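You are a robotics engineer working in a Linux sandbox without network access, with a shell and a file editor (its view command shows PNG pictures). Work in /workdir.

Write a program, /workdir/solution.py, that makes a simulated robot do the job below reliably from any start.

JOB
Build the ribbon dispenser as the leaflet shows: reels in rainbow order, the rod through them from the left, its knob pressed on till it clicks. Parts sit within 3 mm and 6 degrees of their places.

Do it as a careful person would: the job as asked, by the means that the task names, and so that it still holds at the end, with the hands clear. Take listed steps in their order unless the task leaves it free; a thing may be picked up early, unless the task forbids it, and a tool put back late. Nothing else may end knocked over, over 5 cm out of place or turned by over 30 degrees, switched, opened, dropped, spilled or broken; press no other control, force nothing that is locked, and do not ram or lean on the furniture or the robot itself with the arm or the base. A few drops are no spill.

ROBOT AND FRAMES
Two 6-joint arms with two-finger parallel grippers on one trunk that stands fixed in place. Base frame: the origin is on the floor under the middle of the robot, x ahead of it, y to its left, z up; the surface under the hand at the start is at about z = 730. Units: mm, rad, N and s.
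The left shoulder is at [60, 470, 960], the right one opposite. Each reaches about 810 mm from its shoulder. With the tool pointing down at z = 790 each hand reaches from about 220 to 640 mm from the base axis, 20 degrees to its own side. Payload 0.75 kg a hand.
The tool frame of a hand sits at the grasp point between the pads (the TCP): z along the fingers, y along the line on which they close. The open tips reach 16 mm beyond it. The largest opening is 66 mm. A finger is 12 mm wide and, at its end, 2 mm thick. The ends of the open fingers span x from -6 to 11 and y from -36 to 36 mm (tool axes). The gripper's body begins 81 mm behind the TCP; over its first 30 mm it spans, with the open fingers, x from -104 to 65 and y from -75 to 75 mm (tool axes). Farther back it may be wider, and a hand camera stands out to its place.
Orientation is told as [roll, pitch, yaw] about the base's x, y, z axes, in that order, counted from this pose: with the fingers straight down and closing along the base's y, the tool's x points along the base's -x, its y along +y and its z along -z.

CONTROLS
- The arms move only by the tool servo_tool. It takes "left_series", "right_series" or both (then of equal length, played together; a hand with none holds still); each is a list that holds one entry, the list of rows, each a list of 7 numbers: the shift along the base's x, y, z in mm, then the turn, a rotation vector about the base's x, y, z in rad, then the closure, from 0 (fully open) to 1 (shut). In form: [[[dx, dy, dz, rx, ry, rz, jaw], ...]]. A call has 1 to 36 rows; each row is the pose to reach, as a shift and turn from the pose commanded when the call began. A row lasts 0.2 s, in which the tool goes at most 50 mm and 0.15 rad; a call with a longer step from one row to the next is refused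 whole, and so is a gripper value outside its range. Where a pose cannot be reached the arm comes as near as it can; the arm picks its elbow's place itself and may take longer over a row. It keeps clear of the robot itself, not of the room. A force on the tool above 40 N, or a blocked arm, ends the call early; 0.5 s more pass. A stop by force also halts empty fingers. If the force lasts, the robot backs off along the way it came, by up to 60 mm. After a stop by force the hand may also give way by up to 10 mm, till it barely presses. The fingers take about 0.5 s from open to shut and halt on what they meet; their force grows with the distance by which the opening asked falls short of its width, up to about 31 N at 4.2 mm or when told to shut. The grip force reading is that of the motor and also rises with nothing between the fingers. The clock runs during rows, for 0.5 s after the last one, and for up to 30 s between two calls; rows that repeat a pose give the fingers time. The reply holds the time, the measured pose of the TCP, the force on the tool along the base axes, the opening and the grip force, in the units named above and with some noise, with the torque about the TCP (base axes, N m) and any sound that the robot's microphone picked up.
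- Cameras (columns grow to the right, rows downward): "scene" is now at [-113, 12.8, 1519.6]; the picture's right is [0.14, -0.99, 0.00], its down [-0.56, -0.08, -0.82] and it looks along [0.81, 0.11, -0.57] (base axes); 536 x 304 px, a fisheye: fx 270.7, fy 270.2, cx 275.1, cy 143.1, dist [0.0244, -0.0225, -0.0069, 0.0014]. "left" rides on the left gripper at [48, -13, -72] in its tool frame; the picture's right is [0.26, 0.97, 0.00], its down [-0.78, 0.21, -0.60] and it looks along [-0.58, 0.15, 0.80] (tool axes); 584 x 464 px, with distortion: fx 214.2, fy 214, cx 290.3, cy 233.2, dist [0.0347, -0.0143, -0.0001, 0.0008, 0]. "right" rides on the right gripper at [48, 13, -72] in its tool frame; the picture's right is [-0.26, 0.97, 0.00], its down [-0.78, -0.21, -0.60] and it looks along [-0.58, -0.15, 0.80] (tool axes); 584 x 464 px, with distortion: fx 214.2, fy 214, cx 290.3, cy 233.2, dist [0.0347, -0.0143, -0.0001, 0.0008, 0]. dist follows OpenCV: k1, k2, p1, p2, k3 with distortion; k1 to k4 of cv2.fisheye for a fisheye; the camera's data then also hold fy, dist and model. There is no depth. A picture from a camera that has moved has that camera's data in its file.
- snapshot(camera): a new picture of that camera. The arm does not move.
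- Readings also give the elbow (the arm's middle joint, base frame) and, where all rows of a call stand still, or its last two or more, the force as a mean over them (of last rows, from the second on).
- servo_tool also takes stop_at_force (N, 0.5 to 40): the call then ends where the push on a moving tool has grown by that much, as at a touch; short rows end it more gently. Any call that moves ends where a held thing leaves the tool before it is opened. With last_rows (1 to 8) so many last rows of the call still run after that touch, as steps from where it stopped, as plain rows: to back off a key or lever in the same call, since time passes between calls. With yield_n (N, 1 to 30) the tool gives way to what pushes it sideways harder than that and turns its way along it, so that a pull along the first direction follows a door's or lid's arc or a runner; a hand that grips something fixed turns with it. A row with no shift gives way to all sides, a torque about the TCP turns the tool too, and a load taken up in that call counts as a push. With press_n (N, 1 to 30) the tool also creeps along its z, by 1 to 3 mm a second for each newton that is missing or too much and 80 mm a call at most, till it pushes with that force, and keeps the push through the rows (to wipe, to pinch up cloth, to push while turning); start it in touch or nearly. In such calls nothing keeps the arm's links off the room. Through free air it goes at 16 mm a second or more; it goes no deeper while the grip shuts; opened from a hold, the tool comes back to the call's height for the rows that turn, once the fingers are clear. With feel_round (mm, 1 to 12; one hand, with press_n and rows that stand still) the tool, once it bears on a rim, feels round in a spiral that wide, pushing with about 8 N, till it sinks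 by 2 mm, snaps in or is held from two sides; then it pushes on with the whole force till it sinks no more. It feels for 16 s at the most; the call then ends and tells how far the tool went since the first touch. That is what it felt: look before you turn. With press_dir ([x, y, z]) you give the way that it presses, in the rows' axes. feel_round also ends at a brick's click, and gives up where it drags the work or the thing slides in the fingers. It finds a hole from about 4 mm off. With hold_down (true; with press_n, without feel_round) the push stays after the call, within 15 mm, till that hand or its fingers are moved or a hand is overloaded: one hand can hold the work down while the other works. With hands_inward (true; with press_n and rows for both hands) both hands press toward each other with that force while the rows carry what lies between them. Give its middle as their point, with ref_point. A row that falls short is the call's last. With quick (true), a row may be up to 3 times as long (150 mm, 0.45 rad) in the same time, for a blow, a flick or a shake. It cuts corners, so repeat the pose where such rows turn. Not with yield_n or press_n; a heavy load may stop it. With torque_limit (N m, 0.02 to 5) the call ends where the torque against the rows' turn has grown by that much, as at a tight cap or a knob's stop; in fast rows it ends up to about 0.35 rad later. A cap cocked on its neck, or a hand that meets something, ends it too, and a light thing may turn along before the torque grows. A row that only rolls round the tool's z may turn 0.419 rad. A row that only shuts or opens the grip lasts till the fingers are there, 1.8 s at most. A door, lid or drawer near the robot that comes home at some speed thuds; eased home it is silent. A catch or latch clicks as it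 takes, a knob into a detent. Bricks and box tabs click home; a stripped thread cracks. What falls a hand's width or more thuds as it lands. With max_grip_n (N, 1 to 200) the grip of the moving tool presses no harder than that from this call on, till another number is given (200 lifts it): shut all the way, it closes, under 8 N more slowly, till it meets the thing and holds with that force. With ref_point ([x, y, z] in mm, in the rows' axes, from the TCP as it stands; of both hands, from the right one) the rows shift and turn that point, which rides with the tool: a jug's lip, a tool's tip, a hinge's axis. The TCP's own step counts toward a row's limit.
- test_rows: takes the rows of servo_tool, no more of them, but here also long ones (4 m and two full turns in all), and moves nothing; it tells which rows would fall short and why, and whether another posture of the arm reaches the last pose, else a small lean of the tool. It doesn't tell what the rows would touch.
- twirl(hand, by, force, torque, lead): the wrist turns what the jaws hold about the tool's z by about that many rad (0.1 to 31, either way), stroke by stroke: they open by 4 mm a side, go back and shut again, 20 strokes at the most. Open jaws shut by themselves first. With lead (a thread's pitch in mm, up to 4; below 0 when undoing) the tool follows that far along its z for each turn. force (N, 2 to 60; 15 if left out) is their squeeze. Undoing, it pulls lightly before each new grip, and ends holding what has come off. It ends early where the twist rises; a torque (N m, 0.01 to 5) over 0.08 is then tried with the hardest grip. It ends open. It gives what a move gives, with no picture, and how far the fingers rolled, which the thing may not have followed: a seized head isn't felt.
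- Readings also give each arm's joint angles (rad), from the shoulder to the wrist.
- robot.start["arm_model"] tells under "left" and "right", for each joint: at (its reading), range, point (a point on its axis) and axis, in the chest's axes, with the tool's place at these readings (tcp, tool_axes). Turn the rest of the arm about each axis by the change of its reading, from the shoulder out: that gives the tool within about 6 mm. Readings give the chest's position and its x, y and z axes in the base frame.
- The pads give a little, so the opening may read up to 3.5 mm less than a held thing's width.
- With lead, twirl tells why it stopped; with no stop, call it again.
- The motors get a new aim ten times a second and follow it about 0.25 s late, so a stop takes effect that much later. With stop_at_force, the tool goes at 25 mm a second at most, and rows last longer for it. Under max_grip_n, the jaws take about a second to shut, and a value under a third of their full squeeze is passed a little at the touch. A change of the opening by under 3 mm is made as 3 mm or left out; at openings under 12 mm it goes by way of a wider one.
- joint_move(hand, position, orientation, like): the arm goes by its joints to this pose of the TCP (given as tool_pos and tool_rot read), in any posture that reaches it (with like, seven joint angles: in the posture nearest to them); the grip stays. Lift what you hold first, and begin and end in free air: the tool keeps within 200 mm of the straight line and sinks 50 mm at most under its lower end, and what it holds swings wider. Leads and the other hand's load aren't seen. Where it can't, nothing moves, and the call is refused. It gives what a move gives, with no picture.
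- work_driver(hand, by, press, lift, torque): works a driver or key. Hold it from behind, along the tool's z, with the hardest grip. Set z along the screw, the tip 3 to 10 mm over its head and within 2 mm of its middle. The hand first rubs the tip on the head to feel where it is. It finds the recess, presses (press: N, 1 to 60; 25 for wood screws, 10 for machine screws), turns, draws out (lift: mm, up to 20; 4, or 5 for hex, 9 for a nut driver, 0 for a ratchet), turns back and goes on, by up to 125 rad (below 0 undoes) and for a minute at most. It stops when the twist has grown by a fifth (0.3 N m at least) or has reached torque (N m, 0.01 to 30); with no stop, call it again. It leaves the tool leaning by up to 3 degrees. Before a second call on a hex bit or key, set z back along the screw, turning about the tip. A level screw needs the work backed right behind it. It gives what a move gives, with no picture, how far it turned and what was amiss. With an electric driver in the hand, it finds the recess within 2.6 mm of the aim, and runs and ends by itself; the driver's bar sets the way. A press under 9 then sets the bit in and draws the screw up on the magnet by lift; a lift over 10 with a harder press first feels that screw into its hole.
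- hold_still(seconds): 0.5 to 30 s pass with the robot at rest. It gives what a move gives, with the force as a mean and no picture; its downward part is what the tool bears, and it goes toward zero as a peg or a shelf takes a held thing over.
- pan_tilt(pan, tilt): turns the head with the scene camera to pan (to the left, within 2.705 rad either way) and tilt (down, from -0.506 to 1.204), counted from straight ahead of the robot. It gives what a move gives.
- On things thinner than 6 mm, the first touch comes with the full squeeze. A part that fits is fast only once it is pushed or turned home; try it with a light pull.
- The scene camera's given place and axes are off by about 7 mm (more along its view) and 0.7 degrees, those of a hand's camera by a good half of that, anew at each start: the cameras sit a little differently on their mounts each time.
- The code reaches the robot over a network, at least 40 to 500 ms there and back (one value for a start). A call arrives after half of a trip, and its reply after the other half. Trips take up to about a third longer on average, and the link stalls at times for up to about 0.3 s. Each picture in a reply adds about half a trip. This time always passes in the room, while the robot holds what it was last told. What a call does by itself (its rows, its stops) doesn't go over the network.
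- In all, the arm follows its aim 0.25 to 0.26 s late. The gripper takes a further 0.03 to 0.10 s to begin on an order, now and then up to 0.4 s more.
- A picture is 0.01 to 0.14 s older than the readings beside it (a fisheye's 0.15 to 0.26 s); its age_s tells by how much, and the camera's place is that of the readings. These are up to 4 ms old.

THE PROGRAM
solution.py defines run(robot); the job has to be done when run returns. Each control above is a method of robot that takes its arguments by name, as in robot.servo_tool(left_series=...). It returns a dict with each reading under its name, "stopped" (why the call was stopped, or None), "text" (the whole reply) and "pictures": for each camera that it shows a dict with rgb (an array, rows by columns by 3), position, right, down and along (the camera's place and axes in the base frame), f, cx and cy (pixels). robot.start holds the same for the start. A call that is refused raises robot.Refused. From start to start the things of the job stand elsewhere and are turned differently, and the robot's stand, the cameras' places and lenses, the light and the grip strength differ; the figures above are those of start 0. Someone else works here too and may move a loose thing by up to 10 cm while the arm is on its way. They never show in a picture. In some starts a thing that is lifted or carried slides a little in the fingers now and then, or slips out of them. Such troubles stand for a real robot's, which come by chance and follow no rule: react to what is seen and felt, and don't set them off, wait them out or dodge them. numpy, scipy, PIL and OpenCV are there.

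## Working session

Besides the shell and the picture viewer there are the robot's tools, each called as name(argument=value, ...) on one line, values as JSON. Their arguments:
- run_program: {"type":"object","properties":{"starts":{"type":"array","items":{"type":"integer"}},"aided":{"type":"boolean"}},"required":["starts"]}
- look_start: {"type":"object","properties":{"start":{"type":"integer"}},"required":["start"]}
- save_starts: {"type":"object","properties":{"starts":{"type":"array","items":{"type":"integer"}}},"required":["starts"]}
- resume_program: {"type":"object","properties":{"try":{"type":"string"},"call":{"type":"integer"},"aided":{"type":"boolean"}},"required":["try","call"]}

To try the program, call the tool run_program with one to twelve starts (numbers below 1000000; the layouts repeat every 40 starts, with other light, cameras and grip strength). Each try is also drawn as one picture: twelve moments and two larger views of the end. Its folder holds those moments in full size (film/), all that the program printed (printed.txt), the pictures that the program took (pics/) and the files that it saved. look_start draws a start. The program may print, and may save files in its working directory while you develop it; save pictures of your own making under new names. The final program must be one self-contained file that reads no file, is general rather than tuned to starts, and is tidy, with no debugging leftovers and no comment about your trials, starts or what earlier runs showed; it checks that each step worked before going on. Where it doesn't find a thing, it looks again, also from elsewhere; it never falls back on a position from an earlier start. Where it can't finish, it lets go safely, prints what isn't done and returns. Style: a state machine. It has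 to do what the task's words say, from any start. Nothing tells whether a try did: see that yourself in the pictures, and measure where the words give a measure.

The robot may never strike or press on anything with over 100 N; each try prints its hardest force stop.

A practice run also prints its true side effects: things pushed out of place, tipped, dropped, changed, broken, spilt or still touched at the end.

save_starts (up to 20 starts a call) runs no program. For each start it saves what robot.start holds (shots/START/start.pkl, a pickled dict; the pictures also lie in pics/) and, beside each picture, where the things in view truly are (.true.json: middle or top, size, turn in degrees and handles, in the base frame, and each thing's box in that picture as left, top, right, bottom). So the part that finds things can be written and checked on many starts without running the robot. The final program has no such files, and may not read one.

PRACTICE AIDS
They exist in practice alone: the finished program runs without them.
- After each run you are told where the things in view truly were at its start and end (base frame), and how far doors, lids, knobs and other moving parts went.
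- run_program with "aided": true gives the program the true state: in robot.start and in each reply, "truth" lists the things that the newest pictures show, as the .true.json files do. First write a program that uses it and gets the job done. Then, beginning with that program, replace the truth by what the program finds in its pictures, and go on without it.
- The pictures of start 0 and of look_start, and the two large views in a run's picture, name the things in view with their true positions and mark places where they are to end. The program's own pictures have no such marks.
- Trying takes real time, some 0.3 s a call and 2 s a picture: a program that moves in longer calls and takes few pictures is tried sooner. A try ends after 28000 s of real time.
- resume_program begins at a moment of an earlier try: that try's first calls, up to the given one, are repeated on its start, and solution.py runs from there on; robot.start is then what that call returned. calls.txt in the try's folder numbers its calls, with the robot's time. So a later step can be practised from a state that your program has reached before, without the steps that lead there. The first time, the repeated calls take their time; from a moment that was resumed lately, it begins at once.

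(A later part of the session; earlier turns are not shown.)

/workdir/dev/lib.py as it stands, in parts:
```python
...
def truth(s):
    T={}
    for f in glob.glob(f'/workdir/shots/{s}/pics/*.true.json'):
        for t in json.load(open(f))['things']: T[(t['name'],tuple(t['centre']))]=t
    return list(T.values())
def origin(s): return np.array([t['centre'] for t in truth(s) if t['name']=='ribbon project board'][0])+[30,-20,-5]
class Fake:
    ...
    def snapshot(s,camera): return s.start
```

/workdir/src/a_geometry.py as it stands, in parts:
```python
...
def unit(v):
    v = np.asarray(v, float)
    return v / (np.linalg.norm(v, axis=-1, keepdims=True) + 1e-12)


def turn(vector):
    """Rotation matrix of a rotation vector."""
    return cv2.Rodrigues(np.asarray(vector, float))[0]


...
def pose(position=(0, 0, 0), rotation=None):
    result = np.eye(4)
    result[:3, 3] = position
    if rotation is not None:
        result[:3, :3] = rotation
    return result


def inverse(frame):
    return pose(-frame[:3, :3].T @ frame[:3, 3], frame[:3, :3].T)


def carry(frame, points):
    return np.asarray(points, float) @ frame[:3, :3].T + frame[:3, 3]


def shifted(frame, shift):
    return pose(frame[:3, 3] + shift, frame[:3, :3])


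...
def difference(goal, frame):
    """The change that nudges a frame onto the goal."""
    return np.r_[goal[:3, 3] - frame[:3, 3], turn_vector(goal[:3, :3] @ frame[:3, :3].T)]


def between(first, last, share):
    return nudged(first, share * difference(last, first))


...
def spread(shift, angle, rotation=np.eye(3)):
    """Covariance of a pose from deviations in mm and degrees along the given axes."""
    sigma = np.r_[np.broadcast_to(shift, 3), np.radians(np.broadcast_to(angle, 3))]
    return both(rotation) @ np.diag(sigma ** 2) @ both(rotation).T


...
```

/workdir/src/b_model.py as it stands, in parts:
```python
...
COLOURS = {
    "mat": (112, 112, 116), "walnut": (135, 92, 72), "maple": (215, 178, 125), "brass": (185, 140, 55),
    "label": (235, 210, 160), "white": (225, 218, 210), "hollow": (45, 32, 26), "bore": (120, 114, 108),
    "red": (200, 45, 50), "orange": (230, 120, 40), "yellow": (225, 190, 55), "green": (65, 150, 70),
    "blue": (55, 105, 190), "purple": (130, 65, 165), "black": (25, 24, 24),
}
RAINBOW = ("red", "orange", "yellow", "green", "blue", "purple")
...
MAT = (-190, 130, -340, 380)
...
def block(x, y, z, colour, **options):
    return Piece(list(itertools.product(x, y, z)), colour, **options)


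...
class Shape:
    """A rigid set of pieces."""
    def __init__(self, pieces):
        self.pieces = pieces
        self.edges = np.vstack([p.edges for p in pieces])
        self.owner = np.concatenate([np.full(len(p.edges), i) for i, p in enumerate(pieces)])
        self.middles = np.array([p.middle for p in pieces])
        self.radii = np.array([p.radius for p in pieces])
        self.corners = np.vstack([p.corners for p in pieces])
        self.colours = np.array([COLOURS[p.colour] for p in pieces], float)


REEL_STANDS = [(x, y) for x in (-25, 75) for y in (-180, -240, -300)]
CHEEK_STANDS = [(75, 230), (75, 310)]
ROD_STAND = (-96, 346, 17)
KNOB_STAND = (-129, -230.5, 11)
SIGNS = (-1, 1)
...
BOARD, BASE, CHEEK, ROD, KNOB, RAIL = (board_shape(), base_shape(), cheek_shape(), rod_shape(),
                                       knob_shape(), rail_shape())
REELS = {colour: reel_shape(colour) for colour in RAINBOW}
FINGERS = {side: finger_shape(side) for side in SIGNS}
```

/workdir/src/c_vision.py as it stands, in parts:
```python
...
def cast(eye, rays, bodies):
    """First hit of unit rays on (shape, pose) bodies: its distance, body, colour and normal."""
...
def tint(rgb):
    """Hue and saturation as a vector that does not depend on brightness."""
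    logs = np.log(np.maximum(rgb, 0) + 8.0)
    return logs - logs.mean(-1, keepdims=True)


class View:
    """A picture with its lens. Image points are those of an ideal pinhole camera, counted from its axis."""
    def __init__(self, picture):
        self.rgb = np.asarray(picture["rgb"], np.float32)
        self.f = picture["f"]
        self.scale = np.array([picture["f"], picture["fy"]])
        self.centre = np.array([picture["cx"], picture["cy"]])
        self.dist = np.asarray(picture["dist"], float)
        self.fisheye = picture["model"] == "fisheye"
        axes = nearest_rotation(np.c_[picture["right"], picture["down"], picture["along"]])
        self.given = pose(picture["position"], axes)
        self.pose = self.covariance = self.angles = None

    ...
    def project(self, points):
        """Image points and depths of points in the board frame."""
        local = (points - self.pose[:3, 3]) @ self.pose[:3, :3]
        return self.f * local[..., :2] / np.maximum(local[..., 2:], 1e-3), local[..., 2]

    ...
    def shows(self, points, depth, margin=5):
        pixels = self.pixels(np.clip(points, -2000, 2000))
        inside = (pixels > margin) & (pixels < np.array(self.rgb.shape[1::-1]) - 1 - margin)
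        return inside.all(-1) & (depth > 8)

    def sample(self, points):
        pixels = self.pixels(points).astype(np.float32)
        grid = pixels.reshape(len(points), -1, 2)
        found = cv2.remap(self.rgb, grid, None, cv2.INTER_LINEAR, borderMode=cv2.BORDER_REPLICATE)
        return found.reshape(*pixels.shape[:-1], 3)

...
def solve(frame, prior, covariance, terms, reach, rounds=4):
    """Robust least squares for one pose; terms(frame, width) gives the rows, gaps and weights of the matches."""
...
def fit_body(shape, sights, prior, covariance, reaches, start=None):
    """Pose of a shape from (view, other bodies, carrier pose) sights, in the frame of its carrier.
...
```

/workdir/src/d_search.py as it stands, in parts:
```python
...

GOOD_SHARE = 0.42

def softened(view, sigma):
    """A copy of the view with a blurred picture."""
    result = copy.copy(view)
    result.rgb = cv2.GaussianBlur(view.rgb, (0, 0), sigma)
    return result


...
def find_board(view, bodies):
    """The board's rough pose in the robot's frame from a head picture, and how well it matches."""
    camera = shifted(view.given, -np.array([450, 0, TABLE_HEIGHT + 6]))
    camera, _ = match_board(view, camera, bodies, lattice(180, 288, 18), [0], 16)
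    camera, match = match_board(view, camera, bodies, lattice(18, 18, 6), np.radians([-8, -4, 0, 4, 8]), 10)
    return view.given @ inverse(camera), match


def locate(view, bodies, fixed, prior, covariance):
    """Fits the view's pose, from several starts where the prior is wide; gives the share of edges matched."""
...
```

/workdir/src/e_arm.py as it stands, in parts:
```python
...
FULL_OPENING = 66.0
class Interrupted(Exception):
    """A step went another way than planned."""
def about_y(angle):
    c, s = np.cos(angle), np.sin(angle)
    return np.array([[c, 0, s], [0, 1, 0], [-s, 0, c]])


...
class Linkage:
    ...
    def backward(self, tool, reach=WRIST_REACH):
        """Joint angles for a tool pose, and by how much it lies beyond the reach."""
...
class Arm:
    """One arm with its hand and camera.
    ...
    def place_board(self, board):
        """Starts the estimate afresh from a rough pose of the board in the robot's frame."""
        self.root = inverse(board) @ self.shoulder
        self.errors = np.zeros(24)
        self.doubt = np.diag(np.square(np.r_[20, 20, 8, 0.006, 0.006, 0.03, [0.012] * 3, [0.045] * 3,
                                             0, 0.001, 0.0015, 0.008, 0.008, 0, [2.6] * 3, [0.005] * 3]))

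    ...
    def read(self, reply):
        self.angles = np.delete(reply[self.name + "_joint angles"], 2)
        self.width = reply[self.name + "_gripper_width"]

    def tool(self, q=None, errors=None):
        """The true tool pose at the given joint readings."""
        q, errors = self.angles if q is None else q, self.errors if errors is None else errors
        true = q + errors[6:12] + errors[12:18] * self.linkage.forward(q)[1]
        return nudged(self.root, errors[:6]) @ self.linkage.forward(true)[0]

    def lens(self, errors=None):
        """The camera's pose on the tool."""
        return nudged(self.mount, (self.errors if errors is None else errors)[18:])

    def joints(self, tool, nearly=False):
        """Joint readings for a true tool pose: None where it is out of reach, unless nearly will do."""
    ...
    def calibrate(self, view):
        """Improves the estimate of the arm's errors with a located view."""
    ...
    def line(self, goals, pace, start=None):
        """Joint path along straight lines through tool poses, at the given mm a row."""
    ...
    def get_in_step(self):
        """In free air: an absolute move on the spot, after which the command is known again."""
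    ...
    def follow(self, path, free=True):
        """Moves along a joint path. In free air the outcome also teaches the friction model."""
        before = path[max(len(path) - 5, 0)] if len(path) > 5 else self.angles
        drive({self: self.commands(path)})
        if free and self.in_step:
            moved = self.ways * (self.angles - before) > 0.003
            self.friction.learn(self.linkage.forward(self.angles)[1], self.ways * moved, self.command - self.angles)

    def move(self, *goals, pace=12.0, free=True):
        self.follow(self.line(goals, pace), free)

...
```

```bash
cd /workdir; python3 - <<'E'
s=open('/workdir/src/d_search.py').read()
s=s.replace("GOOD_SHARE = 0.42","GOOD_SHARE = 0.33")
s+='''

def evidence_map(view, bodies, colour, height, step):
    """A plan of the table at a height: +1 where an unknown thing has the colour, -1 where it has not, 0 if hidden."""
    xs, ys = np.arange(MAT[0] - 60, MAT[1] + 120, step), np.arange(MAT[2] - 100, MAT[3] + 100, step)
    points = np.stack([*np.meshgrid(xs, ys, indexing="ij"), np.full((len(xs), len(ys)), height)], -1)
    spots, depth = view.project(points)
    valid = view.shows(spots, depth) & (depth < 420)
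    seen = softened(view, 0.7).sample(spots)[valid]
    _, which, expected, _ = cast(view.pose[:3, 3], view.rays(spots[valid]), bodies)
    mat = (expected == COLOURS["mat"]).all(1)
    evidence = np.zeros(valid.shape, np.float32)
    if mat.sum() > 50:
        hues, hue = tint(seen) - np.median(tint(seen[mat]), 0), tint(np.array(COLOURS[colour], float))
        light = seen.mean(1) / np.median(seen[mat].mean(1))
        if colour == "white":
            alike = (light > 1.45) & (np.linalg.norm(hues, axis=1) < 0.2) & mat
        else:
            alike = (hues @ unit(hue) > 0.35 * np.linalg.norm(hue)) & (unit(hues) @ unit(hue) > 0.88) & (light > 0.3)
        evidence[valid] = np.where(mat | (which < 0), np.where(alike, 1.0, -1.0), 0.0)
    return evidence, points[0, 0]


def sightings(view, bodies, shape, colour, rests, step=2.5):
    """Likely poses of a thing lying somewhere in view, best first, each with the share of its outline that is filled."""
    eye, results = view.pose[:3, 3], []
    height = 8.0
    evidence, corner = evidence_map(view, bodies, colour, height, step)
    blobs = cv2.morphologyEx((evidence > 0).astype(np.uint8), cv2.MORPH_OPEN, np.ones((3, 3), np.uint8))
    _, _, stats, centres = cv2.connectedComponentsWithStats(blobs)
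    evidence = cv2.copyMakeBorder(evidence, 100, 100, 100, 100, cv2.BORDER_CONSTANT)
    for blob in np.argsort(-stats[1:, cv2.CC_STAT_AREA])[:3] + 1:
        row, column = np.round(centres[blob, ::-1]).astype(int)
        spot = corner + step * np.array([row, column, 0])
        window = evidence[row + 20:row + 181, column + 20:column + 181]
        for rest, yaw in itertools.product(rests, np.radians(np.arange(0, 360, 7.5))):
            frame = pose(rotation=turn(yaw * Z)) @ rest
            middle = carry(frame, shape.corners).mean(0)
            frame = shifted(frame, (eye + (spot - eye) * (eye[2] - middle[2]) / (eye[2] - height) - middle) * [1, 1, 0])
            stencil = np.zeros((121, 121), np.uint8)
            for piece in shape.pieces:
                rays = carry(frame, piece.corners) - eye
                flat = (eye + rays * (height - eye[2]) / rays[:, 2:] - spot)[:, 1::-1] / step + 60
                cv2.fillConvexPoly(stencil, cv2.convexHull(np.round(8 * flat).astype(np.int32)), 1, shift=3)
            _, score, _, (x, y) = cv2.minMaxLoc(cv2.matchTemplate(window, stencil.astype(np.float32), cv2.TM_CCORR))
            results.append((score, score / stencil.sum(), shifted(frame, step * np.array([y - 20, x - 20, 0]))))
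    return [result[1:] for result in sorted(results, key=lambda result: -result[0])]
'''
open('/workdir/src/d_search.py','w').write(s)
s=open('/workdir/src/e_arm.py').read()
s=s.replace("np.r_[20, 20, 8, 0.006","np.r_[20, 20, 12, 0.006").replace("[0.045] * 3","[0.05] * 3")
open('/workdir/src/e_arm.py','w').write(s)
s=open('/workdir/src/b_model.py').read()
s=s.replace("KNOB_STAND = (-129, -230.5, 11)","KNOB_STAND = (-128.6, -230.8, 11)")
open('/workdir/src/b_model.py','w').write(s)
E
cat > src/f_parts.py <<'E'


# ---------------------------------------------------------------- parts and how to hold them

TIP = 16.0
HALF_TURNS = [pose(rotation=turn(np.pi * axis)) for axis in (X, Y, Z)]
SPINS = [pose(rotation=turn(angle * Y)) for angle in np.radians(np.arange(0, 360, 10))]
ON_FACE, ON_SIDE = turn(np.pi / 2 * X), turn(np.pi / 2 * Y)


class Grasp:
    """A tool pose on a part: the fingertips reach a given depth beyond a point, leaning about the closing line."""

    def __init__(self, point, closing, lean, depth, width, cost):
        along = turn(np.radians(lean) * closing) @ -Z
        self.pose = pose(np.array(point) + (depth - TIP) * along, np.c_[np.cross(closing, along), closing, along])
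        self.width, self.cost = width, cost
        self.opening = min(width + 16, FULL_OPENING)


class Kind:
    """What is known of a kind of part: its grasps, the turns that leave it alike, and the ways it can lie."""

    def __init__(self, grasps, symmetries, rests):
        self.grasps, self.symmetries, self.rests = grasps, symmetries, rests
        self.round = len(symmetries) >= len(SPINS)


LEANS = range(-60, 61, 10)
CHEEK_KIND = Kind(
    [Grasp((0, 0, 56), Y, lean, 14, 10, 0) for lean in LEANS]
    + [Grasp((0, 0, 48), X, lean, depth, 54, 3 - depth / 10) for lean in LEANS for depth in (0, 3, 10)],
    [pose(), HALF_TURNS[2]],
    [pose((0, 0, 5), ON_FACE), pose(), pose((0, 0, 27), ON_SIDE)])
REEL_KIND = Kind(
    [Grasp((0, 0, 0), X, lean, depth, 50, 1 - depth / 10) for lean in LEANS for depth in (4, 7, 10)],
    SPINS + [spin @ HALF_TURNS[2] for spin in SPINS],
    [pose((0, 0, 25)), pose((0, 0, 9), ON_FACE)])
ROD_KIND = Kind(
    [Grasp((0, 8, 0), sign * X, sign * lean, depth, 22, 1 - depth / 8)
     for sign in SIGNS for lean in range(-60, 1, 10) for depth in (3, 5, 8)],
    SPINS, [pose((0, 0, 10.9), turn(0.035 * X))])
KNOB_KIND = Kind(
    [Grasp((0, -9, 0), sign * X, sign * lean, depth, 22, 1 - depth / 8)
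     for sign in SIGNS for lean in range(0, 91, 10) for depth in (3, 5, 8)],
    SPINS, [pose((0, 0, 11)), pose((0, 0, 0), ON_FACE.T), pose((0, 0, 19), ON_FACE)])
RAIL_KIND = Kind(
    [Grasp((0, offset, 0), X, lean, depth, 22, (offset / 45) ** 2 + (lean / 50) ** 2 - depth / 5)
     for offset in (-54, -36, -18, 0, 18, 36, 54) for lean in range(-50, 51, 10) for depth in (-1, 1, 3.4)],
    [pose()] + HALF_TURNS, [pose((0, 0, 5)), pose((0, 0, 11), ON_SIDE)])


class Part:
    """A loose part: where it is believed to be, in the board frame, or in the tool's while it is held."""

    def __init__(self, name, kind, shape, colour, frame):
        self.name, self.kind, self.shape, self.colour, self.pose = name, kind, shape, colour, frame
        self.grasp = self.grip = self.grip_doubt = None
        self.skin = np.vstack([shape.corners[::3], shape.edges[::6, :3]])

    def doubt(self, frame, shift, angle):
        """Covariance of its pose from deviations along the outer axes; a round part's spin is left alone."""
        covariance = spread(shift, angle)
        if self.kind.round:
            keep = np.eye(6)
            keep[3:, 3:] -= 0.999 * np.outer(frame[:3, 1], frame[:3, 1])
            covariance = keep @ covariance @ keep.T
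        return covariance


def tube(sections, spacing):
    """Points on the skin of a tube through rectangular (z, x0, x1, y0, y1) sections."""
    points = []
    for first, last in zip(sections, sections[1:]):
        for z, x0, x1, y0, y1 in np.linspace(first, last, int(abs(first[0] - last[0]) / spacing) + 2):
            xs, ys = (np.linspace(a, b, int((b - a) / spacing) + 2) for a, b in ((x0, x1), (y0, y1)))
            points += [(x, y, z) for x in xs for y in (y0, y1)] + [(x, y, z) for x in (x0, x1) for y in ys[1:-1]]
    return np.array(points)


FINGER_SKIN = np.vstack([tube([(TIP, -5.5, 6, 0, 2.5), (4, -9, 11, 0, 6), (-20, -16.5, 17, 2, 13)], 4),
                         tube([(-26, -18, 19, 3, 15), (-52, -26, 23, 6, 26), (-80, -24, 22, 6, 26)], 10)])
BODY_SKIN = np.vstack([tube([(-81, -12, 12, -12, 12), (-81, -40, 25, -28, 28), (-81, -60, 38, -44, 44),
                             (-81, -82, 52, -60, 60), (-81, -104, 65, -75, 75), (-115, -104, 65, -75, 75)], 17),
                       tube([(-135, -70, 60, -55, 55), (-250, -50, 50, -50, 50)], 25),
                       tube([(-66, 38, 62, -24, 24), (-80, 38, 66, -24, 24)], 12)])
SURROUNDINGS = Shape([block((-900, 900), (-1200, 1200), (-50, -6), "mat", traced=False),
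                      block((-300, 300), (-900, MAT[2] - 50), (-6, 40), "mat", traced=False),
                      block((-300, 300), (MAT[3] + 80, 900), (-6, 40), "mat", traced=False),
                      block((MAT[1] + 75, 500), (-900, 900), (-6, 270), "mat", traced=False)])


def finger_skin(opening):
    half = FINGER_SKIN + Y * opening / 2
    return np.vstack([half, half * [1, -1, 1]])


def finger_bodies(tool, opening):
    return [(FINGERS[side], tool @ pose(side * Y * opening / 2)) for side in SIGNS]


def clearance(points, bodies, limit):
    """How far the nearest of the points stays outside the bodies, up to a limit."""
    for shape, frame in bodies:
        local = carry(inverse(frame), points)
        near = ((shape.lows < local.max(0) + limit) & (shape.highs > local.min(0) - limit)).all(1)
        for i in np.flatnonzero(near):
            close = local[((local > shape.lows[i] - limit) & (local < shape.highs[i] + limit)).all(1)]
            if len(close):
                planes = shape.pieces[i].planes
                limit = min(limit, (close @ planes[:, :3].T + planes[:, 3]).max(1).min())
                if limit < 0:
                    return limit
    return limit


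def posture_cost(arm, tool):
    """Low for a posture that is upright and far from the arm's limits."""
    q = arm.joints(tool) if tool[2, 2] < -0.3 else None
    if q is None:
        return np.inf
    return (1.5 * (1 + tool[2, 2]) + 5 * max(0, 1 - q[2]) ** 2 + 40 * max(0, q[1] - 1.05) ** 2
            + 8 * max(0, 0.55 - q[4]) ** 2 + 0.04 * (q[3] ** 2 + q[5] ** 2))


def crowding_cost(tool, grasp, obstacles):
    """Low where the hand has room at a grasp, open and shut, and on its way out."""
    back = tool @ pose(-18 * Z)
    fingers = np.vstack([carry(tool, finger_skin(grasp.width)), carry(tool, finger_skin(grasp.opening)),
                         carry(back, finger_skin(grasp.opening))])
    finger_room = clearance(fingers, obstacles, 3.0)
    body_room = clearance(carry(tool, BODY_SKIN), obstacles, 18.0) if finger_room > 0.5 else 0
    return np.inf if body_room < 5 else 0.5 * (1 - finger_room / 3) + 2 * (1 - body_room / 18) ** 2


class Station:
    """A place where a part is taken or left, with what stands round it."""

    def __init__(self, part, frame, obstacles, preference=None):
        self.frames = [frame @ symmetry for symmetry in part.kind.symmetries]
        self.obstacles, self.preference = obstacles, preference

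    def options(self, arm, grip):
        """The reachable poses of the part for a tool pose on it, cheapest first."""
        found = []
        for frame in self.frames:
            cost = posture_cost(arm, frame @ grip)
            if cost < np.inf:
                found.append((cost + (self.preference(frame @ grip) if self.preference else 0), frame))
        return sorted(found, key=lambda option: option[0])

    def best(self, options, grip, grasp, bound=np.inf):
        result = (np.inf, None)
        for cost, frame in options:
            if cost >= min(result[0], bound):
                break
            cost += crowding_cost(frame @ grip, grasp, self.obstacles)
            result = min(result, (cost, frame), key=lambda option: option[0])
        return result


class Plan:
    def __init__(self, cost=np.inf, arm=None, grasp=None, start=None, end=None):
        self.cost, self.arm, self.grasp, self.start, self.end = cost, arm, grasp, start, end


def plan_carry(part, source, target, arms, bound=np.inf):
    """The best arm and grasp to take a part from one station to another."""
    candidates = []
    for arm, grasp in itertools.product(arms, part.kind.grasps):
        takes = source.options(arm, grasp.pose)
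        leaves = target.options(arm, grasp.pose) if takes else []
        if leaves:
            candidates.append((grasp.cost + takes[0][0] + leaves[0][0], arm, grasp, takes, leaves))
    plan = Plan(bound)
    for least, arm, grasp, takes, leaves in sorted(candidates, key=lambda candidate: candidate[0]):
        if least >= plan.cost:
            break
        take, start = source.best(takes, grasp.pose, grasp, plan.cost - grasp.cost - leaves[0][0])
        leave, end = target.best(leaves, grasp.pose, grasp, plan.cost - grasp.cost - take)
        if grasp.cost + take + leave < plan.cost:
            plan = Plan(grasp.cost + take + leave, arm, grasp, start, end)
    return plan
E
python3 - <<'E'
s=open('/workdir/src/b_model.py').read()
s=s.replace('''        self.corners = np.vstack([p.corners for p in pieces])
''','''        self.corners = np.vstack([p.corners for p in pieces])
        self.lows = np.array([p.corners.min(0) for p in pieces])
        self.highs = np.array([p.corners.max(0) for p in pieces])
''').replace('''        self.owner = np.concatenate([np.full(len(p.edges), i) for i, p in enumerate(pieces)])
''','')
open('/workdir/src/b_model.py','w').write(s)
E
cd dev; cat > t10.py <<'E'
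from lib import *
print(len(FINGER_SKIN),len(BODY_SKIN))
seen=set()
for s in range(40)[int(sys.argv[1])::2]:
    O=origin(s); r=Fake(s); arms=[Arm(r,h) for h in('left','right')]
    for a in arms: a.place_board(pose(O))
    rl=[t for t in truth(s) if t['name']=='tie rail'][0]
    P=[Part('c',CHEEK_KIND,CHEEK,'maple',pose((x,y,0))) for x,y in CHEEK_STANDS]; G=[pose((0,y,6)) for y in(-76.5,76.5)]
    st=dict(zip(['yellow','blue','orange','green','red','purple'],REEL_STANDS))
    for i,c in enumerate(RAINBOW): P.append(Part(c[0],REEL_KIND,REELS[c],c,pose((*st[c],27.3)))); G.append(pose((0,56.25-22.5*i,43.5)))
    P+=[Part('R',ROD_KIND,ROD,'maple',pose(ROD_STAND)),Part('K',KNOB_KIND,KNOB,'white',pose(KNOB_STAND)),Part('T',RAIL_KIND,RAIL,'walnut',pose((*(rl['centre']-O)[:2],5),turn(Z*np.radians(rl['yaw']+90))))]
    G+=[pose((0,82.5,45)),pose((0,-82.5,45)),pose((0,0,85))]
    o=''; t=time.time(); new=tuple(O) not in seen; seen.add(tuple(O))
    for p,g in zip(P,G):
        if new or p.name=='T':
            obs=[(BOARD,pose()),(BASE,pose()),(SURROUNDINGS,pose())]+[(q.shape,q.pose) for q in P if q is not p]
            pl=plan_carry(p,Station(p,p.pose,obs),Station(p,g,obs),arms)
            o+=' %s%s%.1f'%(p.name,'<' if pl.arm and pl.arm.side>0 else '>',pl.cost) if pl.arm else ' %s---'%p.name
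        p.pose=g
    print(s,O[:2].astype(int),o,'%.0fs'%(time.time()-t),flush=True)
E
export OMP_NUM_THREADS=1 OPENBLAS_NUM_THREADS=1; (python3 t10.py 0 > /tmp/o1 & python3 t10.py 1 > /tmp/o2; wait); cat /tmp/o1 /tmp/o2 | sort -k2,3
```

```text
336 512
336 512
13 [ 400 -150]  c>3.8 c<1.4 r>0.2 o>0.2 y>0.2 g>0.2 b>0.2 p>0.4 R<0.7 K>1.1 T>-0.4 3s
17 [ 400 -100]  T>-0.4 0s
3 [ 400 -100]  c<7.2 c<0.3 r>0.2 o>0.2 y>0.2 g>0.2 b>0.2 p>0.4 R<0.7 K>1.3 T>-0.3 3s
36 [ 400 -100]  T>-0.4 0s
4 [ 400 -100]  c<7.2 c<0.3 r>0.2 o>0.2 y>0.2 g>0.2 b>0.2 p>0.4 R<0.7 K>1.3 T>-0.4 3s
26 [ 450 -100]  c--- c<0.7 r>0.2 o>0.2 y>0.2 g>0.2 b>0.2 p>0.4 R<0.7 K>1.1 T>-0.1 3s
27 [ 450 -150]  c--- c<3.0 r>0.2 o>0.2 y>0.2 g>0.2 b>0.2 p>0.4 R<0.7 K>1.0 T>-0.3 3s
32 [ 450 -100]  T>-0.4 0s
37 [ 450 -100]  c--- c<0.7 r>0.2 o>0.2 y>0.2 g>0.2 b>0.2 p>0.4 R<0.7 K>1.1 T>-0.4 2s
16 [ 500 -150]  T>-0.4 0s
2 [ 500 -150]  c--- c<4.6 r>0.2 o>0.2 y>0.2 g>0.2 b>0.2 p>0.4 R<0.9 K>1.0 T>-0.4 2s
20 [ 550 -100]  T>0.6 0s
30 [ 550 -100]  T>0.5 0s
33 [ 550 -100]  c--- c--- r>1.2 o>1.0 y>0.7 g>0.7 b>0.3 p>0.8 R<0.9 K>1.0 T>0.5 3s
38 [ 550 -100]  T>0.5 0s
39 [ 550 -150]  c--- c--- r>0.6 o>0.5 y>0.3 g>0.4 b>0.2 p>0.6 R<1.8 K>1.0 T>0.1 2s
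6 [ 550 -100]  c--- c<6.8 r>1.2 o>1.0 y>0.7 g>0.7 b>0.3 p>0.8 R<0.9 K>1.0 T>0.5 3s
23 [400   0]  c<1.7 c<0.0 r>0.4 o>0.4 y>0.1 g>0.2 b>0.1 p>0.4 R<0.7 K>1.4 T<0.1 3s
35 [400   0]  T<-0.2 0s
15 [400  50]  c<0.4 c<0.0 r>1.1 o>1.0 y>0.7 g>0.5 b>0.1 p>1.0 R<0.8 K>1.3 T<-0.4 3s
11 [450   0]  c<3.7 c<0.0 r>0.8 o>0.7 y>0.6 g>0.3 b>0.1 p>0.7 R<0.7 K>1.2 T>0.2 3s
12 [450   0]  c<3.7 c<0.0 r>0.8 o>0.7 y>0.6 g>0.3 b>0.1 p>0.7 R<0.7 K>1.2 T<0.1 3s
14 [450   0]  T>0.1 0s
22 [450   0]  T>0.1 0s
29 [450   0]  T>0.1 0s
34 [450  50]  c<1.0 c<0.0 r>2.3 o>2.3 y>1.4 g>1.0 b>0.4 p--- R<0.8 K>1.1 T<-0.2 4s
24 [450 -50]  c<6.1 c<0.2 r>0.4 o>0.3 y>0.1 g>0.2 b>0.2 p>0.4 R<0.7 K>1.2 T>-0.2 3s
25 [450 -50]  c<6.1 c<0.1 r>0.4 o>0.3 y>0.1 g>0.2 b>0.2 p>0.4 R<0.7 K>1.2 T>-0.2 2s
18 [500   0]  c<6.1 c<0.1 r>1.8 o>2.0 y>1.3 g>1.0 b>0.4 p--- R<0.7 K>1.0 T<0.9 4s
28 [500   0]  T>0.9 0s
5 [500  50]  c<1.8 c<0.0 r--- o--- y>2.6 g>2.1 b>1.1 p--- R<0.7 K>1.0 T<0.1 4s
8 [500  50]  c<1.8 c<0.0 r--- o--- y>2.6 g>2.1 b>1.1 p--- R<0.7 K>1.0 T<0.2 5s
0 [500 -50]  c--- c<0.5 r>0.9 o>0.8 y>0.6 g>0.4 b>0.2 p>0.7 R<0.7 K>1.0 T>0.2 3s
1 [500 -50]  c--- c<0.4 r>0.9 o>0.8 y>0.6 g>0.4 b>0.2 p>0.7 R<0.7 K>1.0 T>0.2 2s
19 [500 -50]  T>0.6 0s
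21 [500 -50]  T>0.2 0s
31 [500 -50]  T>0.2 0s
7 [500 -50]  T>0.2 0s
9 [550   0]  c--- c<0.4 r--- o--- y>2.8 g>2.2 b>1.3 p--- R<0.7 K>1.0 T>2.7 4s
10 [550 -50]  c--- c<1.2 r>2.1 o>2.3 y>1.3 g>1.1 b>0.7 p--- R<0.8 K>1.0 T>1.4 3s
```

```bash
cd /workdir; python3 - <<'E'
s=open('/workdir/src/f_parts.py').read()
a=s.index("class Station:"); b=s.index("    def best(self")
s=s[:a]+'''class Station:
    """A place where a part is taken or left, with what stands round it. A part may be let go a little high."""

    def __init__(self, part, frame, obstacles, preference=None, heights=(0,)):
        self.frames = [frame @ symmetry for symmetry in part.kind.symmetries]
        self.obstacles, self.preference, self.heights = obstacles, preference, heights

    def options(self, arm, grip):
        """The reachable poses of the part for a tool pose on it, cheapest first."""
        found = []
        for frame in self.frames:
            cost = posture_cost(arm, frame @ grip)
            if cost < np.inf:
                cost += self.preference(frame @ grip) if self.preference else 0
                found += [(cost + 0.15 * height, shifted(frame, height * Z)) for height in self.heights]
        return sorted(found, key=lambda option: option[0])

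'''+s[b:]
s=s.replace("self.opening = min(width + 16, FULL_OPENING)","self.opening = min(width + 16, 62 if width < 52 else FULL_OPENING)")
s=s.replace("for angle in np.radians(np.arange(0, 360, 10))]","for angle in np.radians(np.arange(0, 360, 7.5))]")
open('/workdir/src/f_parts.py','w').write(s)
E
cd dev; sed -i 's/Station(p,g,obs),arms)/Station(p,g,obs,None,(0,2,4,6,8) if p.kind is REEL_KIND else (0,)),arms)/; s/%(p.name,.<. if pl.arm and pl.arm.side>0 else .>.,pl.cost)/%(p.name+("^%d"%round(pl.end[2,3]-g[2,3]) if pl.end[2,3]>g[2,3]+.1 else ""),"<" if pl.arm.side>0 else ">",pl.cost)/; s/for s in range(40)\[int(sys.argv\[1\])::2\]/for s in [34,18,5,9,10,6,0,15][int(sys.argv[1])::2]/' t10.py
export OMP_NUM_THREADS=1 OPENBLAS_NUM_THREADS=1; (python3 t10.py 0 > /tmp/o1 & python3 t10.py 1 > /tmp/o2; wait); cat /tmp/o1 /tmp/o2 | sort -k2,3
```

```text
336 512
336 512
6 [ 550 -100]  c--- c<6.8 r>1.2 o>0.9 y>0.7 g>0.5 b>0.3 p>0.9 R<0.9 K>1.0 T>0.5 4s
15 [400  50]  c<0.4 c<0.0 r>1.1 o>0.9 y>0.7 g>0.5 b>0.1 p>1.1 R<0.8 K>1.3 T<-0.4 4s
34 [450  50]  c<1.0 c<0.0 r>1.9 o^2>1.8 y>1.5 g>1.0 b>0.4 p^2>1.7 R<0.8 K>1.1 T<-0.2 6s
18 [500   0]  c<6.1 c<0.1 r>1.7 o>1.5 y>1.3 g>0.9 b>0.4 p^2>1.6 R<0.7 K>1.0 T<0.9 5s
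5 [500  50]  c<1.8 c<0.0 r^6>3.9 o^6>3.3 y^2>2.2 g>1.6 b>1.2 p^6>2.1 R<0.7 K>1.0 T<0.1 6s
0 [500 -50]  c--- c<0.5 r>0.9 o>0.8 y>0.5 g>0.4 b>0.2 p>0.7 R<0.7 K>1.0 T>0.2 4s
9 [550   0]  c--- c<0.4 r^6>3.9 o^8>3.1 y^2>2.2 g>1.9 b>1.2 p^2>2.0 R<0.7 K>1.0 T>2.7 6s
10 [550 -50]  c--- c<1.2 r>1.8 o>1.5 y>1.3 g>1.1 b>0.7 p^2>1.5 R<0.8 K>1.0 T>1.4 5s
```

```bash
cd /workdir; cat > src/g_bench.py <<'E'


# ---------------------------------------------------------------- the workbench as it is believed to be

class Lost(Interrupted):
    """A part is not where it was believed to be."""


class Bench:
    """The kit and the arms: keeps the belief of where things are, and moves the hands among them."""

    def __init__(self, robot):
        self.robot = robot
        self.left, self.right = self.arms = [Arm(robot, "left"), Arm(robot, "right")]
        self.base, self.base_doubt = pose(), spread((0.5, 0.5, 0.1), (0.05, 0.05, 0.3))
        self.cheeks = [Part("cheek", CHEEK_KIND, CHEEK, "maple", pose((x, y, 0))) for x, y in CHEEK_STANDS]
        self.reels = [Part("reel", REEL_KIND, REELS[colour], colour, pose((x, y, 27.3)))
                      for colour, (x, y) in zip(RAINBOW, REEL_STANDS)]
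        self.rod = Part("rod", ROD_KIND, ROD, "maple", pose(ROD_STAND))
        self.knob = Part("knob", KNOB_KIND, KNOB, "white", pose(KNOB_STAND))
        self.rail = Part("tie rail", RAIL_KIND, RAIL, "walnut", None)
        self.parts = self.cheeks + self.reels + [self.rod, self.knob, self.rail]
        self.working = set(self.arms)

    def resting(self, *without):
        """Everything that is not in a hand, the board and the base first."""
        loose = [(p.shape, p.pose) for p in self.parts if p.pose is not None and p.grip is None and p not in without]
        return [(BOARD, pose()), (BASE, self.base)] + loose

    def obstacles(self, *without):
        return self.resting(*without) + [(SURROUNDINGS, pose())]

    def in_view(self, arm, tool, *without):
        """What a hand's camera has before it."""
        bodies = self.resting(*without) + finger_bodies(tool, arm.width)
        for holder in self.arms:
            frame = tool if holder is arm else holder.tool()
            if holder is not arm and holder in self.working:
                bodies += finger_bodies(frame, holder.width)
            if holder.held is not None and holder.held not in without:
                bodies.append((holder.held.shape, frame @ holder.held.grip))
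        return bodies

    # ------------------------------------------------------------ looking

    def look(self, arm, free=True):
        """A located picture from a hand. One that is taken out of touch with things also calibrates the arm."""
        for _ in range(2):
            view, camera, doubt = arm.snapshot()
            bodies = self.in_view(arm, camera @ inverse(arm.lens()))
            view.share = locate(view, bodies, [0, 1], camera, doubt if free else doubt + spread(0.7, 0.3))
            change = difference(view.pose, camera)
            surprise = change @ np.linalg.solve(doubt + 6 * view.covariance + spread(1.0, 0.3), change)
            if view.share > GOOD_SHARE and surprise < 40:
                if free:
                    arm.calibrate(view)
                view.arm, view.tool = arm, view.pose @ inverse(arm.lens())
                return view
        raise Interrupted(f"the {arm.name} camera could not be located")

    def sight(self, view, part, carrier=np.eye(4)):
        return view, self.in_view(view.arm, view.tool, part), carrier

    def refine_base(self, views):
        sights = [(view, [body for body in self.in_view(view.arm, view.tool) if body[0] is not BASE], pose())
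                  for view in views]
        doubt = self.base_doubt + spread((0.15, 0.15, 0.02), (0.01, 0.01, 0.08))
        frame, doubt, _, share = fit_body(BASE, sights, self.base, doubt, (3, 2))
        if share > GOOD_SHARE:
            self.base, self.base_doubt = frame, 4 * doubt

    def refit(self, part, views, shift=(2, 2, 0.5), angle=(1.5, 1.5, 3)):
        """Fits a resting part near its believed pose; tells whether it is there."""
        doubt = part.doubt(part.pose, shift, angle)
        sights = [self.sight(view, part) for view in views]
        frame, _, _, part.share = fit_body(part.shape, sights, part.pose, doubt, (9, 5, 3, 2))
        if part.share > GOOD_SHARE:
            part.pose = frame
        return part.share > GOOD_SHARE

    def spot(self, part, view):
        """Searches a whole view for a part that lies loose; tells whether it was found."""
        sight, best = self.sight(view, part), (0, 0, None)
        for filled, frame in sightings(view, sight[1], part.shape, part.colour, part.kind.rests)[:6]:
            if filled > 0.25:
                doubt = part.doubt(frame, (5, 5, 1), (2, 2, 8))
                frame, _, score, share = fit_body(part.shape, [sight], frame, doubt, (12, 8, 5, 3, 2))
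                best = max(best, (score, share, frame), key=lambda result: result[0])
        part.share = best[1]
        if part.share > GOOD_SHARE:
            part.pose = best[2]
        return part.share > GOOD_SHARE

    def watch_grip(self, view):
        """Updates how the held part sits in the fingers, allowing that it has slid; gives its pose."""
        part = view.arm.held
        sights = [self.sight(view, part, view.tool)]
        steady = part.grip_doubt + part.doubt(part.grip, 0.15, 0.2)
        slid = part.grip_doubt + part.doubt(part.grip, (4, 0.5, 4), (1.5, 7, 1.5))
        first = fit_body(part.shape, sights, part.grip, steady, (3, 2))
        second = fit_body(part.shape, sights, part.grip, slid, (18, 12, 7, 4, 2))
        grip, doubt, _, part.share = second if second[2] > 1.12 * first[2] else first
        if part.share < GOOD_SHARE / 2:
            raise Interrupted(f"the {part.name} is not seen as it was held")
        part.grip, part.grip_doubt = grip, 2 * doubt
        return view.tool @ grip

    # ------------------------------------------------------------ moving

    def room(self, arm, q):
        """The free space round a hand and its load at a posture, up to 20 mm."""
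        points = [finger_skin(max(arm.width, arm.opening) if arm.held is None else arm.width)[::2], BODY_SKIN]
        if arm.held is not None:
            points.append(carry(arm.held.grip, arm.held.skin))
        return clearance(carry(arm.tool(q), np.vstack(points)), self.obstacles(), 20.0)

    def travel(self, arm, goal):
        """Takes a hand from free air to a pose in free air, over whatever lies between."""
        for other in self.working - {arm}:
            if other.held is None:
                self.park(other)
        self.working.add(arm)
        arm.get_in_step()
        here, end = arm.tool(), arm.joints(goal, nearly=True)
        for height in (0, 90, 120, 150, 180, 220):
            tops = [shifted(frame, max(height - frame[2, 3], 0) * Z) for frame in (here, goal)]
            rise = arm.line(tops[:1], 30) if height > here[2, 3] else []
            fall = arm.line([goal], 30, tops[1]) if height > goal[2, 3] else []
            swing = arm.swing(rise[-1] if rise else arm.angles, arm.joints(tops[1], nearly=True))
            needed = min(18, self.room(arm, arm.angles) + 0.1 * height, self.room(arm, end) + 0.1 * height) - 0.5
            if all(self.room(arm, q) > needed for q in swing):
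                break
        arm.follow(rise + swing + fall)

    def park(self, arm):
        """Puts an empty hand away at its own side."""
        self.working.discard(arm)
        arm.get_in_step()
        here = arm.tool()
        rise = arm.line([shifted(here, max(170 - here[2, 3], 1) * Z)], 30)
        home = arm.linkage.backward(pose((270, -arm.side * 60, 30), FINGERS_DOWN))[0]
        arm.follow(rise + arm.swing(rise[-1], home))

    def viewpoint(self, arm, target, distance, heading=0.0, tilt=0.5):
        """The tool pose whose camera looks at a point, tilted from the vertical toward a heading."""
        axes = turn(heading * Z) @ turn(-tilt * Y) @ FINGERS_DOWN @ about_y(-0.63).T
        sight = axes @ arm.mount[:3, 2]
        return pose(np.asarray(target) - distance * sight - axes @ arm.mount[:3, 3], axes)

    def reach(self, arm, goal, tolerance=1.0, pace=10.0, tries=3):
        """Moves in a straight line to a tool pose in free air, and corrects what is left."""
        for _ in range(tries):
            arm.move(goal, pace=pace)
            if np.linalg.norm(difference(goal, arm.tool())[:3]) < tolerance:
                break
E
python3 - <<'E'
s=open('/workdir/src/c_vision.py').read()
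s=s.replace("self.pose = self.covariance = self.angles = None","self.pose = self.covariance = self.share = self.arm = self.angles = self.tool = None")
open('/workdir/src/c_vision.py','w').write(s)
s=open('/workdir/src/f_parts.py').read()
s=s.replace("self.grasp = self.grip = self.grip_doubt = None","self.grasp = self.grip = self.grip_doubt = self.share = None")
open('/workdir/src/f_parts.py','w').write(s)
E
cd dev; cat > t11.py <<'E'
from lib import *
for s in (0,9,13,15):
    O=origin(s); b=Bench(Fake(s))
    for a in b.arms:
        a.place_board(pose(O))
        for hd,ti in((0,.6),(0,1.0),(1.3,.6),(-1.3,.6),(3.0,.3),(0,.2)):
            c=carry(a.root,(420,-a.side*300,0))*[1,1,0]
            T=b.viewpoint(a,c,230,hd,ti); q=a.joints(T,True); cam=a.tool(q)@a.lens()
            if s==0: print(a.name,c,hd,ti,T[:3,3],T[:3,2],cam[:3,3],cam[:3,2],q,a.joints(T) is None)
        print(a.linkage.backward(pose((270, -a.side * 60, 30), FINGERS_DOWN)))
    # rail from start pictures
for s in range(40):
    O=origin(s); r=Fake(s); b=Bench(r); B,m=find_board(View(r.start['pictures']['scene']),b.resting()); o=str(s)
    rl=[t for t in truth(s) if t['name']=='tie rail'][0]
    a=b.left; a.place_board(B); b.working={a}
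    try: v=b.look(a)
    except Interrupted as e: print(s,e); continue
    t=time.time(); ok=b.spot(b.rail,v); o+=' %.2f %.2f %.1fs'%(v.share,b.rail.share,time.time()-t)
    if ok: P=b.rail.pose; o+=' %s %.0f'%((P[:3,3]+O-rl['centre']).round(1),(np.degrees(np.arctan2(P[1,1],P[0,1]))-rl['yaw']+90)%180-90)
    print(o,end=' | ' if s%2==0 else '\n',flush=True)
E
export OMP_NUM_THREADS=1 OPENBLAS_NUM_THREADS=1; python3 t11.py
```

```text
left [-19.97 220.19   0.  ] 0 0.6 [-101.3   198.09  115.06] [-0.03  0.   -1.  ] [-147.02  185.26  188.51] [ 0.55  0.15 -0.82] [0.75 0.54 1.51 0.02 1.12 0.74] False
left [-19.97 220.19   0.  ] 0 1.0 [-139.68  198.09   74.31] [ 0.36  0.   -0.93] [-210.4   185.26  124.15] [ 0.83  0.15 -0.54] [ 0.95  0.44  1.91 -0.52  0.64  1.35] False
left [-19.97 220.19   0.  ] 1.3 0.6 [-20.43 135.92 115.06] [-0.01 -0.03 -1.  ] [-20.29  88.42 188.51] [ 0.    0.57 -0.82] [0.73 0.89 0.85 0.03 1.38 2.03] False
left [-19.97 220.19   0.  ] -1.3 0.6 [-63.02 292.65 115.06] [-0.01  0.03 -1.  ] [-87.62 333.27 188.51] [ 0.29 -0.49 -0.82] [ 0.55  0.46  1.64 -0.02  1.06 -0.74] False
left [-19.97 220.19   0.  ] 3.0 0.3 [ 26.41 235.9  133.96] [ 0.32 -0.05 -0.95] [ 49.98 245.51 217.64] [-0.3  -0.11 -0.95] [ 0.6   0.57  1.41 -0.19  0.87 -2.58] False
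left [-19.97 220.19   0.  ] 0 0.2 [-50.07 198.09 137.65] [-0.42  0.   -0.91] [-63.58 185.26 223.11] [ 0.19  0.15 -0.97] [0.6  0.92 0.78 0.24 1.8  0.61] False
(array([ 0.22, -0.24,  2.07, -0.  ,  1.32,  0.22]), np.float64(0.0))
right [ -19.83 -119.81    0.  ] 0 0.6 [-100.63  -97.14  114.79] [-0.03  0.   -1.  ] [-147.03  -84.8   188.4 ] [ 0.55 -0.15 -0.82] [0.75 0.54 1.5  0.02 1.12 0.74] False
right [ -19.83 -119.81    0.  ] 0 1.0 [-138.95  -97.14   74.26] [ 0.36  0.   -0.93] [-210.36  -84.8   123.99] [ 0.83 -0.15 -0.54] [ 0.95  0.44  1.91 -0.52  0.64  1.35] False
right [ -19.83 -119.81    0.  ] 1.3 0.6 [ -63.28 -191.6   114.79] [-0.01 -0.03 -1.  ] [ -87.59 -233.01  188.4 ] [ 0.29  0.49 -0.82] [ 0.55  0.46  1.64 -0.02  1.06 -0.73] False
right [ -19.83 -119.81    0.  ] -1.3 0.6 [-19.61 -35.89 114.79] [-0.01  0.03 -1.  ] [-20.13  12.12 188.4 ] [ 0.   -0.57 -0.82] [0.73 0.89 0.85 0.03 1.39 2.03] False
right [ -19.83 -119.81    0.  ] 3.0 0.3 [  19.8  -148.35  133.54] [ 0.32 -0.05 -0.95] [  40.41 -163.76  217.57] [-0.26  0.19 -0.95] [ 0.62  0.57  1.43 -0.28  0.93 -2.24] False
right [ -19.83 -119.81    0.  ] 0 0.2 [-49.55 -97.14 137.19] [-0.42  0.   -0.91] [-63.63 -84.8  223.06] [ 0.19 -0.15 -0.97] [0.6  0.93 0.77 0.24 1.8  0.61] False
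(array([ 0.22, -0.24,  2.07,  0.  ,  1.32,  0.22]), np.float64(0.0))
(array([ 0.22, -0.24,  2.07, -0.  ,  1.32,  0.22]), np.float64(0.0))
(array([ 0.22, -0.24,  2.07,  0.  ,  1.32,  0.22]), np.float64(0.0))
(array([ 0.22, -0.24,  2.07, -0.  ,  1.32,  0.22]), np.float64(0.0))
(array([ 0.22, -0.24,  2.07,  0.  ,  1.32,  0.22]), np.float64(0.0))
(array([ 0.22, -0.24,  2.07, -0.  ,  1.32,  0.22]), np.float64(0.0))
(array([ 0.22, -0.24,  2.07,  0.  ,  1.32,  0.22]), np.float64(0.0))
0 0.46 0.56 0.6s [0.1 0.3 0.1] -0 | 1 0.54 0.40 0.6s [0.1 0.3 0.2] 0
2 0.41 0.49 0.8s [ 0.8  0.6 -0.2] 0 | 3 0.55 0.51 0.4s [-94.5 479.3   6. ] -57
4 0.54 0.00 0.2s | 5 0.59 0.83 0.6s [ 0.1  0.3 -0.1] -0
6 0.60 0.50 0.6s [-108.    88.9    6.3] 61 | 7 0.36 0.63 0.8s [-0.4  0.9  0.6] -1
8 0.56 0.65 0.7s [-0.2  0.2  0.3] 0 | 9 0.44 0.32 0.6s
10 0.63 0.74 0.7s [0.2 0.1 0.1] 1 | 11 0.52 0.26 0.6s
12 0.46 0.74 0.7s [ 0.4  0.  -0.1] -0 | 13 0.58 0.81 0.8s [ 0.2  0.2 -0.2] 0
14 0.54 0.74 0.6s [-0.4  0.7  0.8] -0 | 15 0.50 0.00 0.1s
16 0.39 0.60 0.8s [ 0.9 -0.3 -0.5] 0 | 17 0.65 0.83 0.6s [ 0.2  0.1 -0.1] 0
18 0.53 0.75 0.7s [-0.4  0.4  0.5] -0 | 19 0.55 0.38 0.6s [-157.1  109.4    0. ] -0
20 0.44 0.78 0.6s [ 1.5  0.4 -0.2] -0 | 21 0.50 0.72 0.7s [-0.2  0.1  0.3] 0
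22 0.57 0.75 0.6s [ 0.7 -0.2 -0.6] 0 | 23 0.61 0.64 0.8s [ 0.7 -0.  -0.4] -0
24 0.46 0.66 0.5s [ 1.3 -0.1 -0.5] -0 | 25 0.40 0.63 0.7s [-100.3  341.4    0.1] 7
26 0.39 0.48 0.5s [0.4 0.1 0. ] 0 | 27 0.42 0.77 0.9s [-0.1  0.6  0.3] 0
28 0.42 0.48 0.6s [-0.   0.5  0.2] -1 | 29 0.45 0.42 0.7s [ 0.8  0.  -0.1] 0
30 0.55 0.47 0.6s [-4.3  3.9  6. ] 1 | 31 0.53 0.50 0.6s [0.4 0.8 0.1] 0
32 0.61 0.30 0.6s | 33 0.41 0.43 0.7s [ 0.3 -0.1 -0. ] 0
34 0.49 0.84 0.5s [ 0.6  0.2 -0.1] 0 | 35 0.54 0.77 0.4s [ 1.   0.2 -0.4] -0
36 0.59 0.00 0.4s | 37 0.46 0.74 0.7s [ 0.8 -0.4 -0.2] 0
38 0.60 0.43 0.9s [-154.7   66.5    0.6] -18 | 39 0.58 0.48 0.5s [-144.5   52.7    0.3] -16
```

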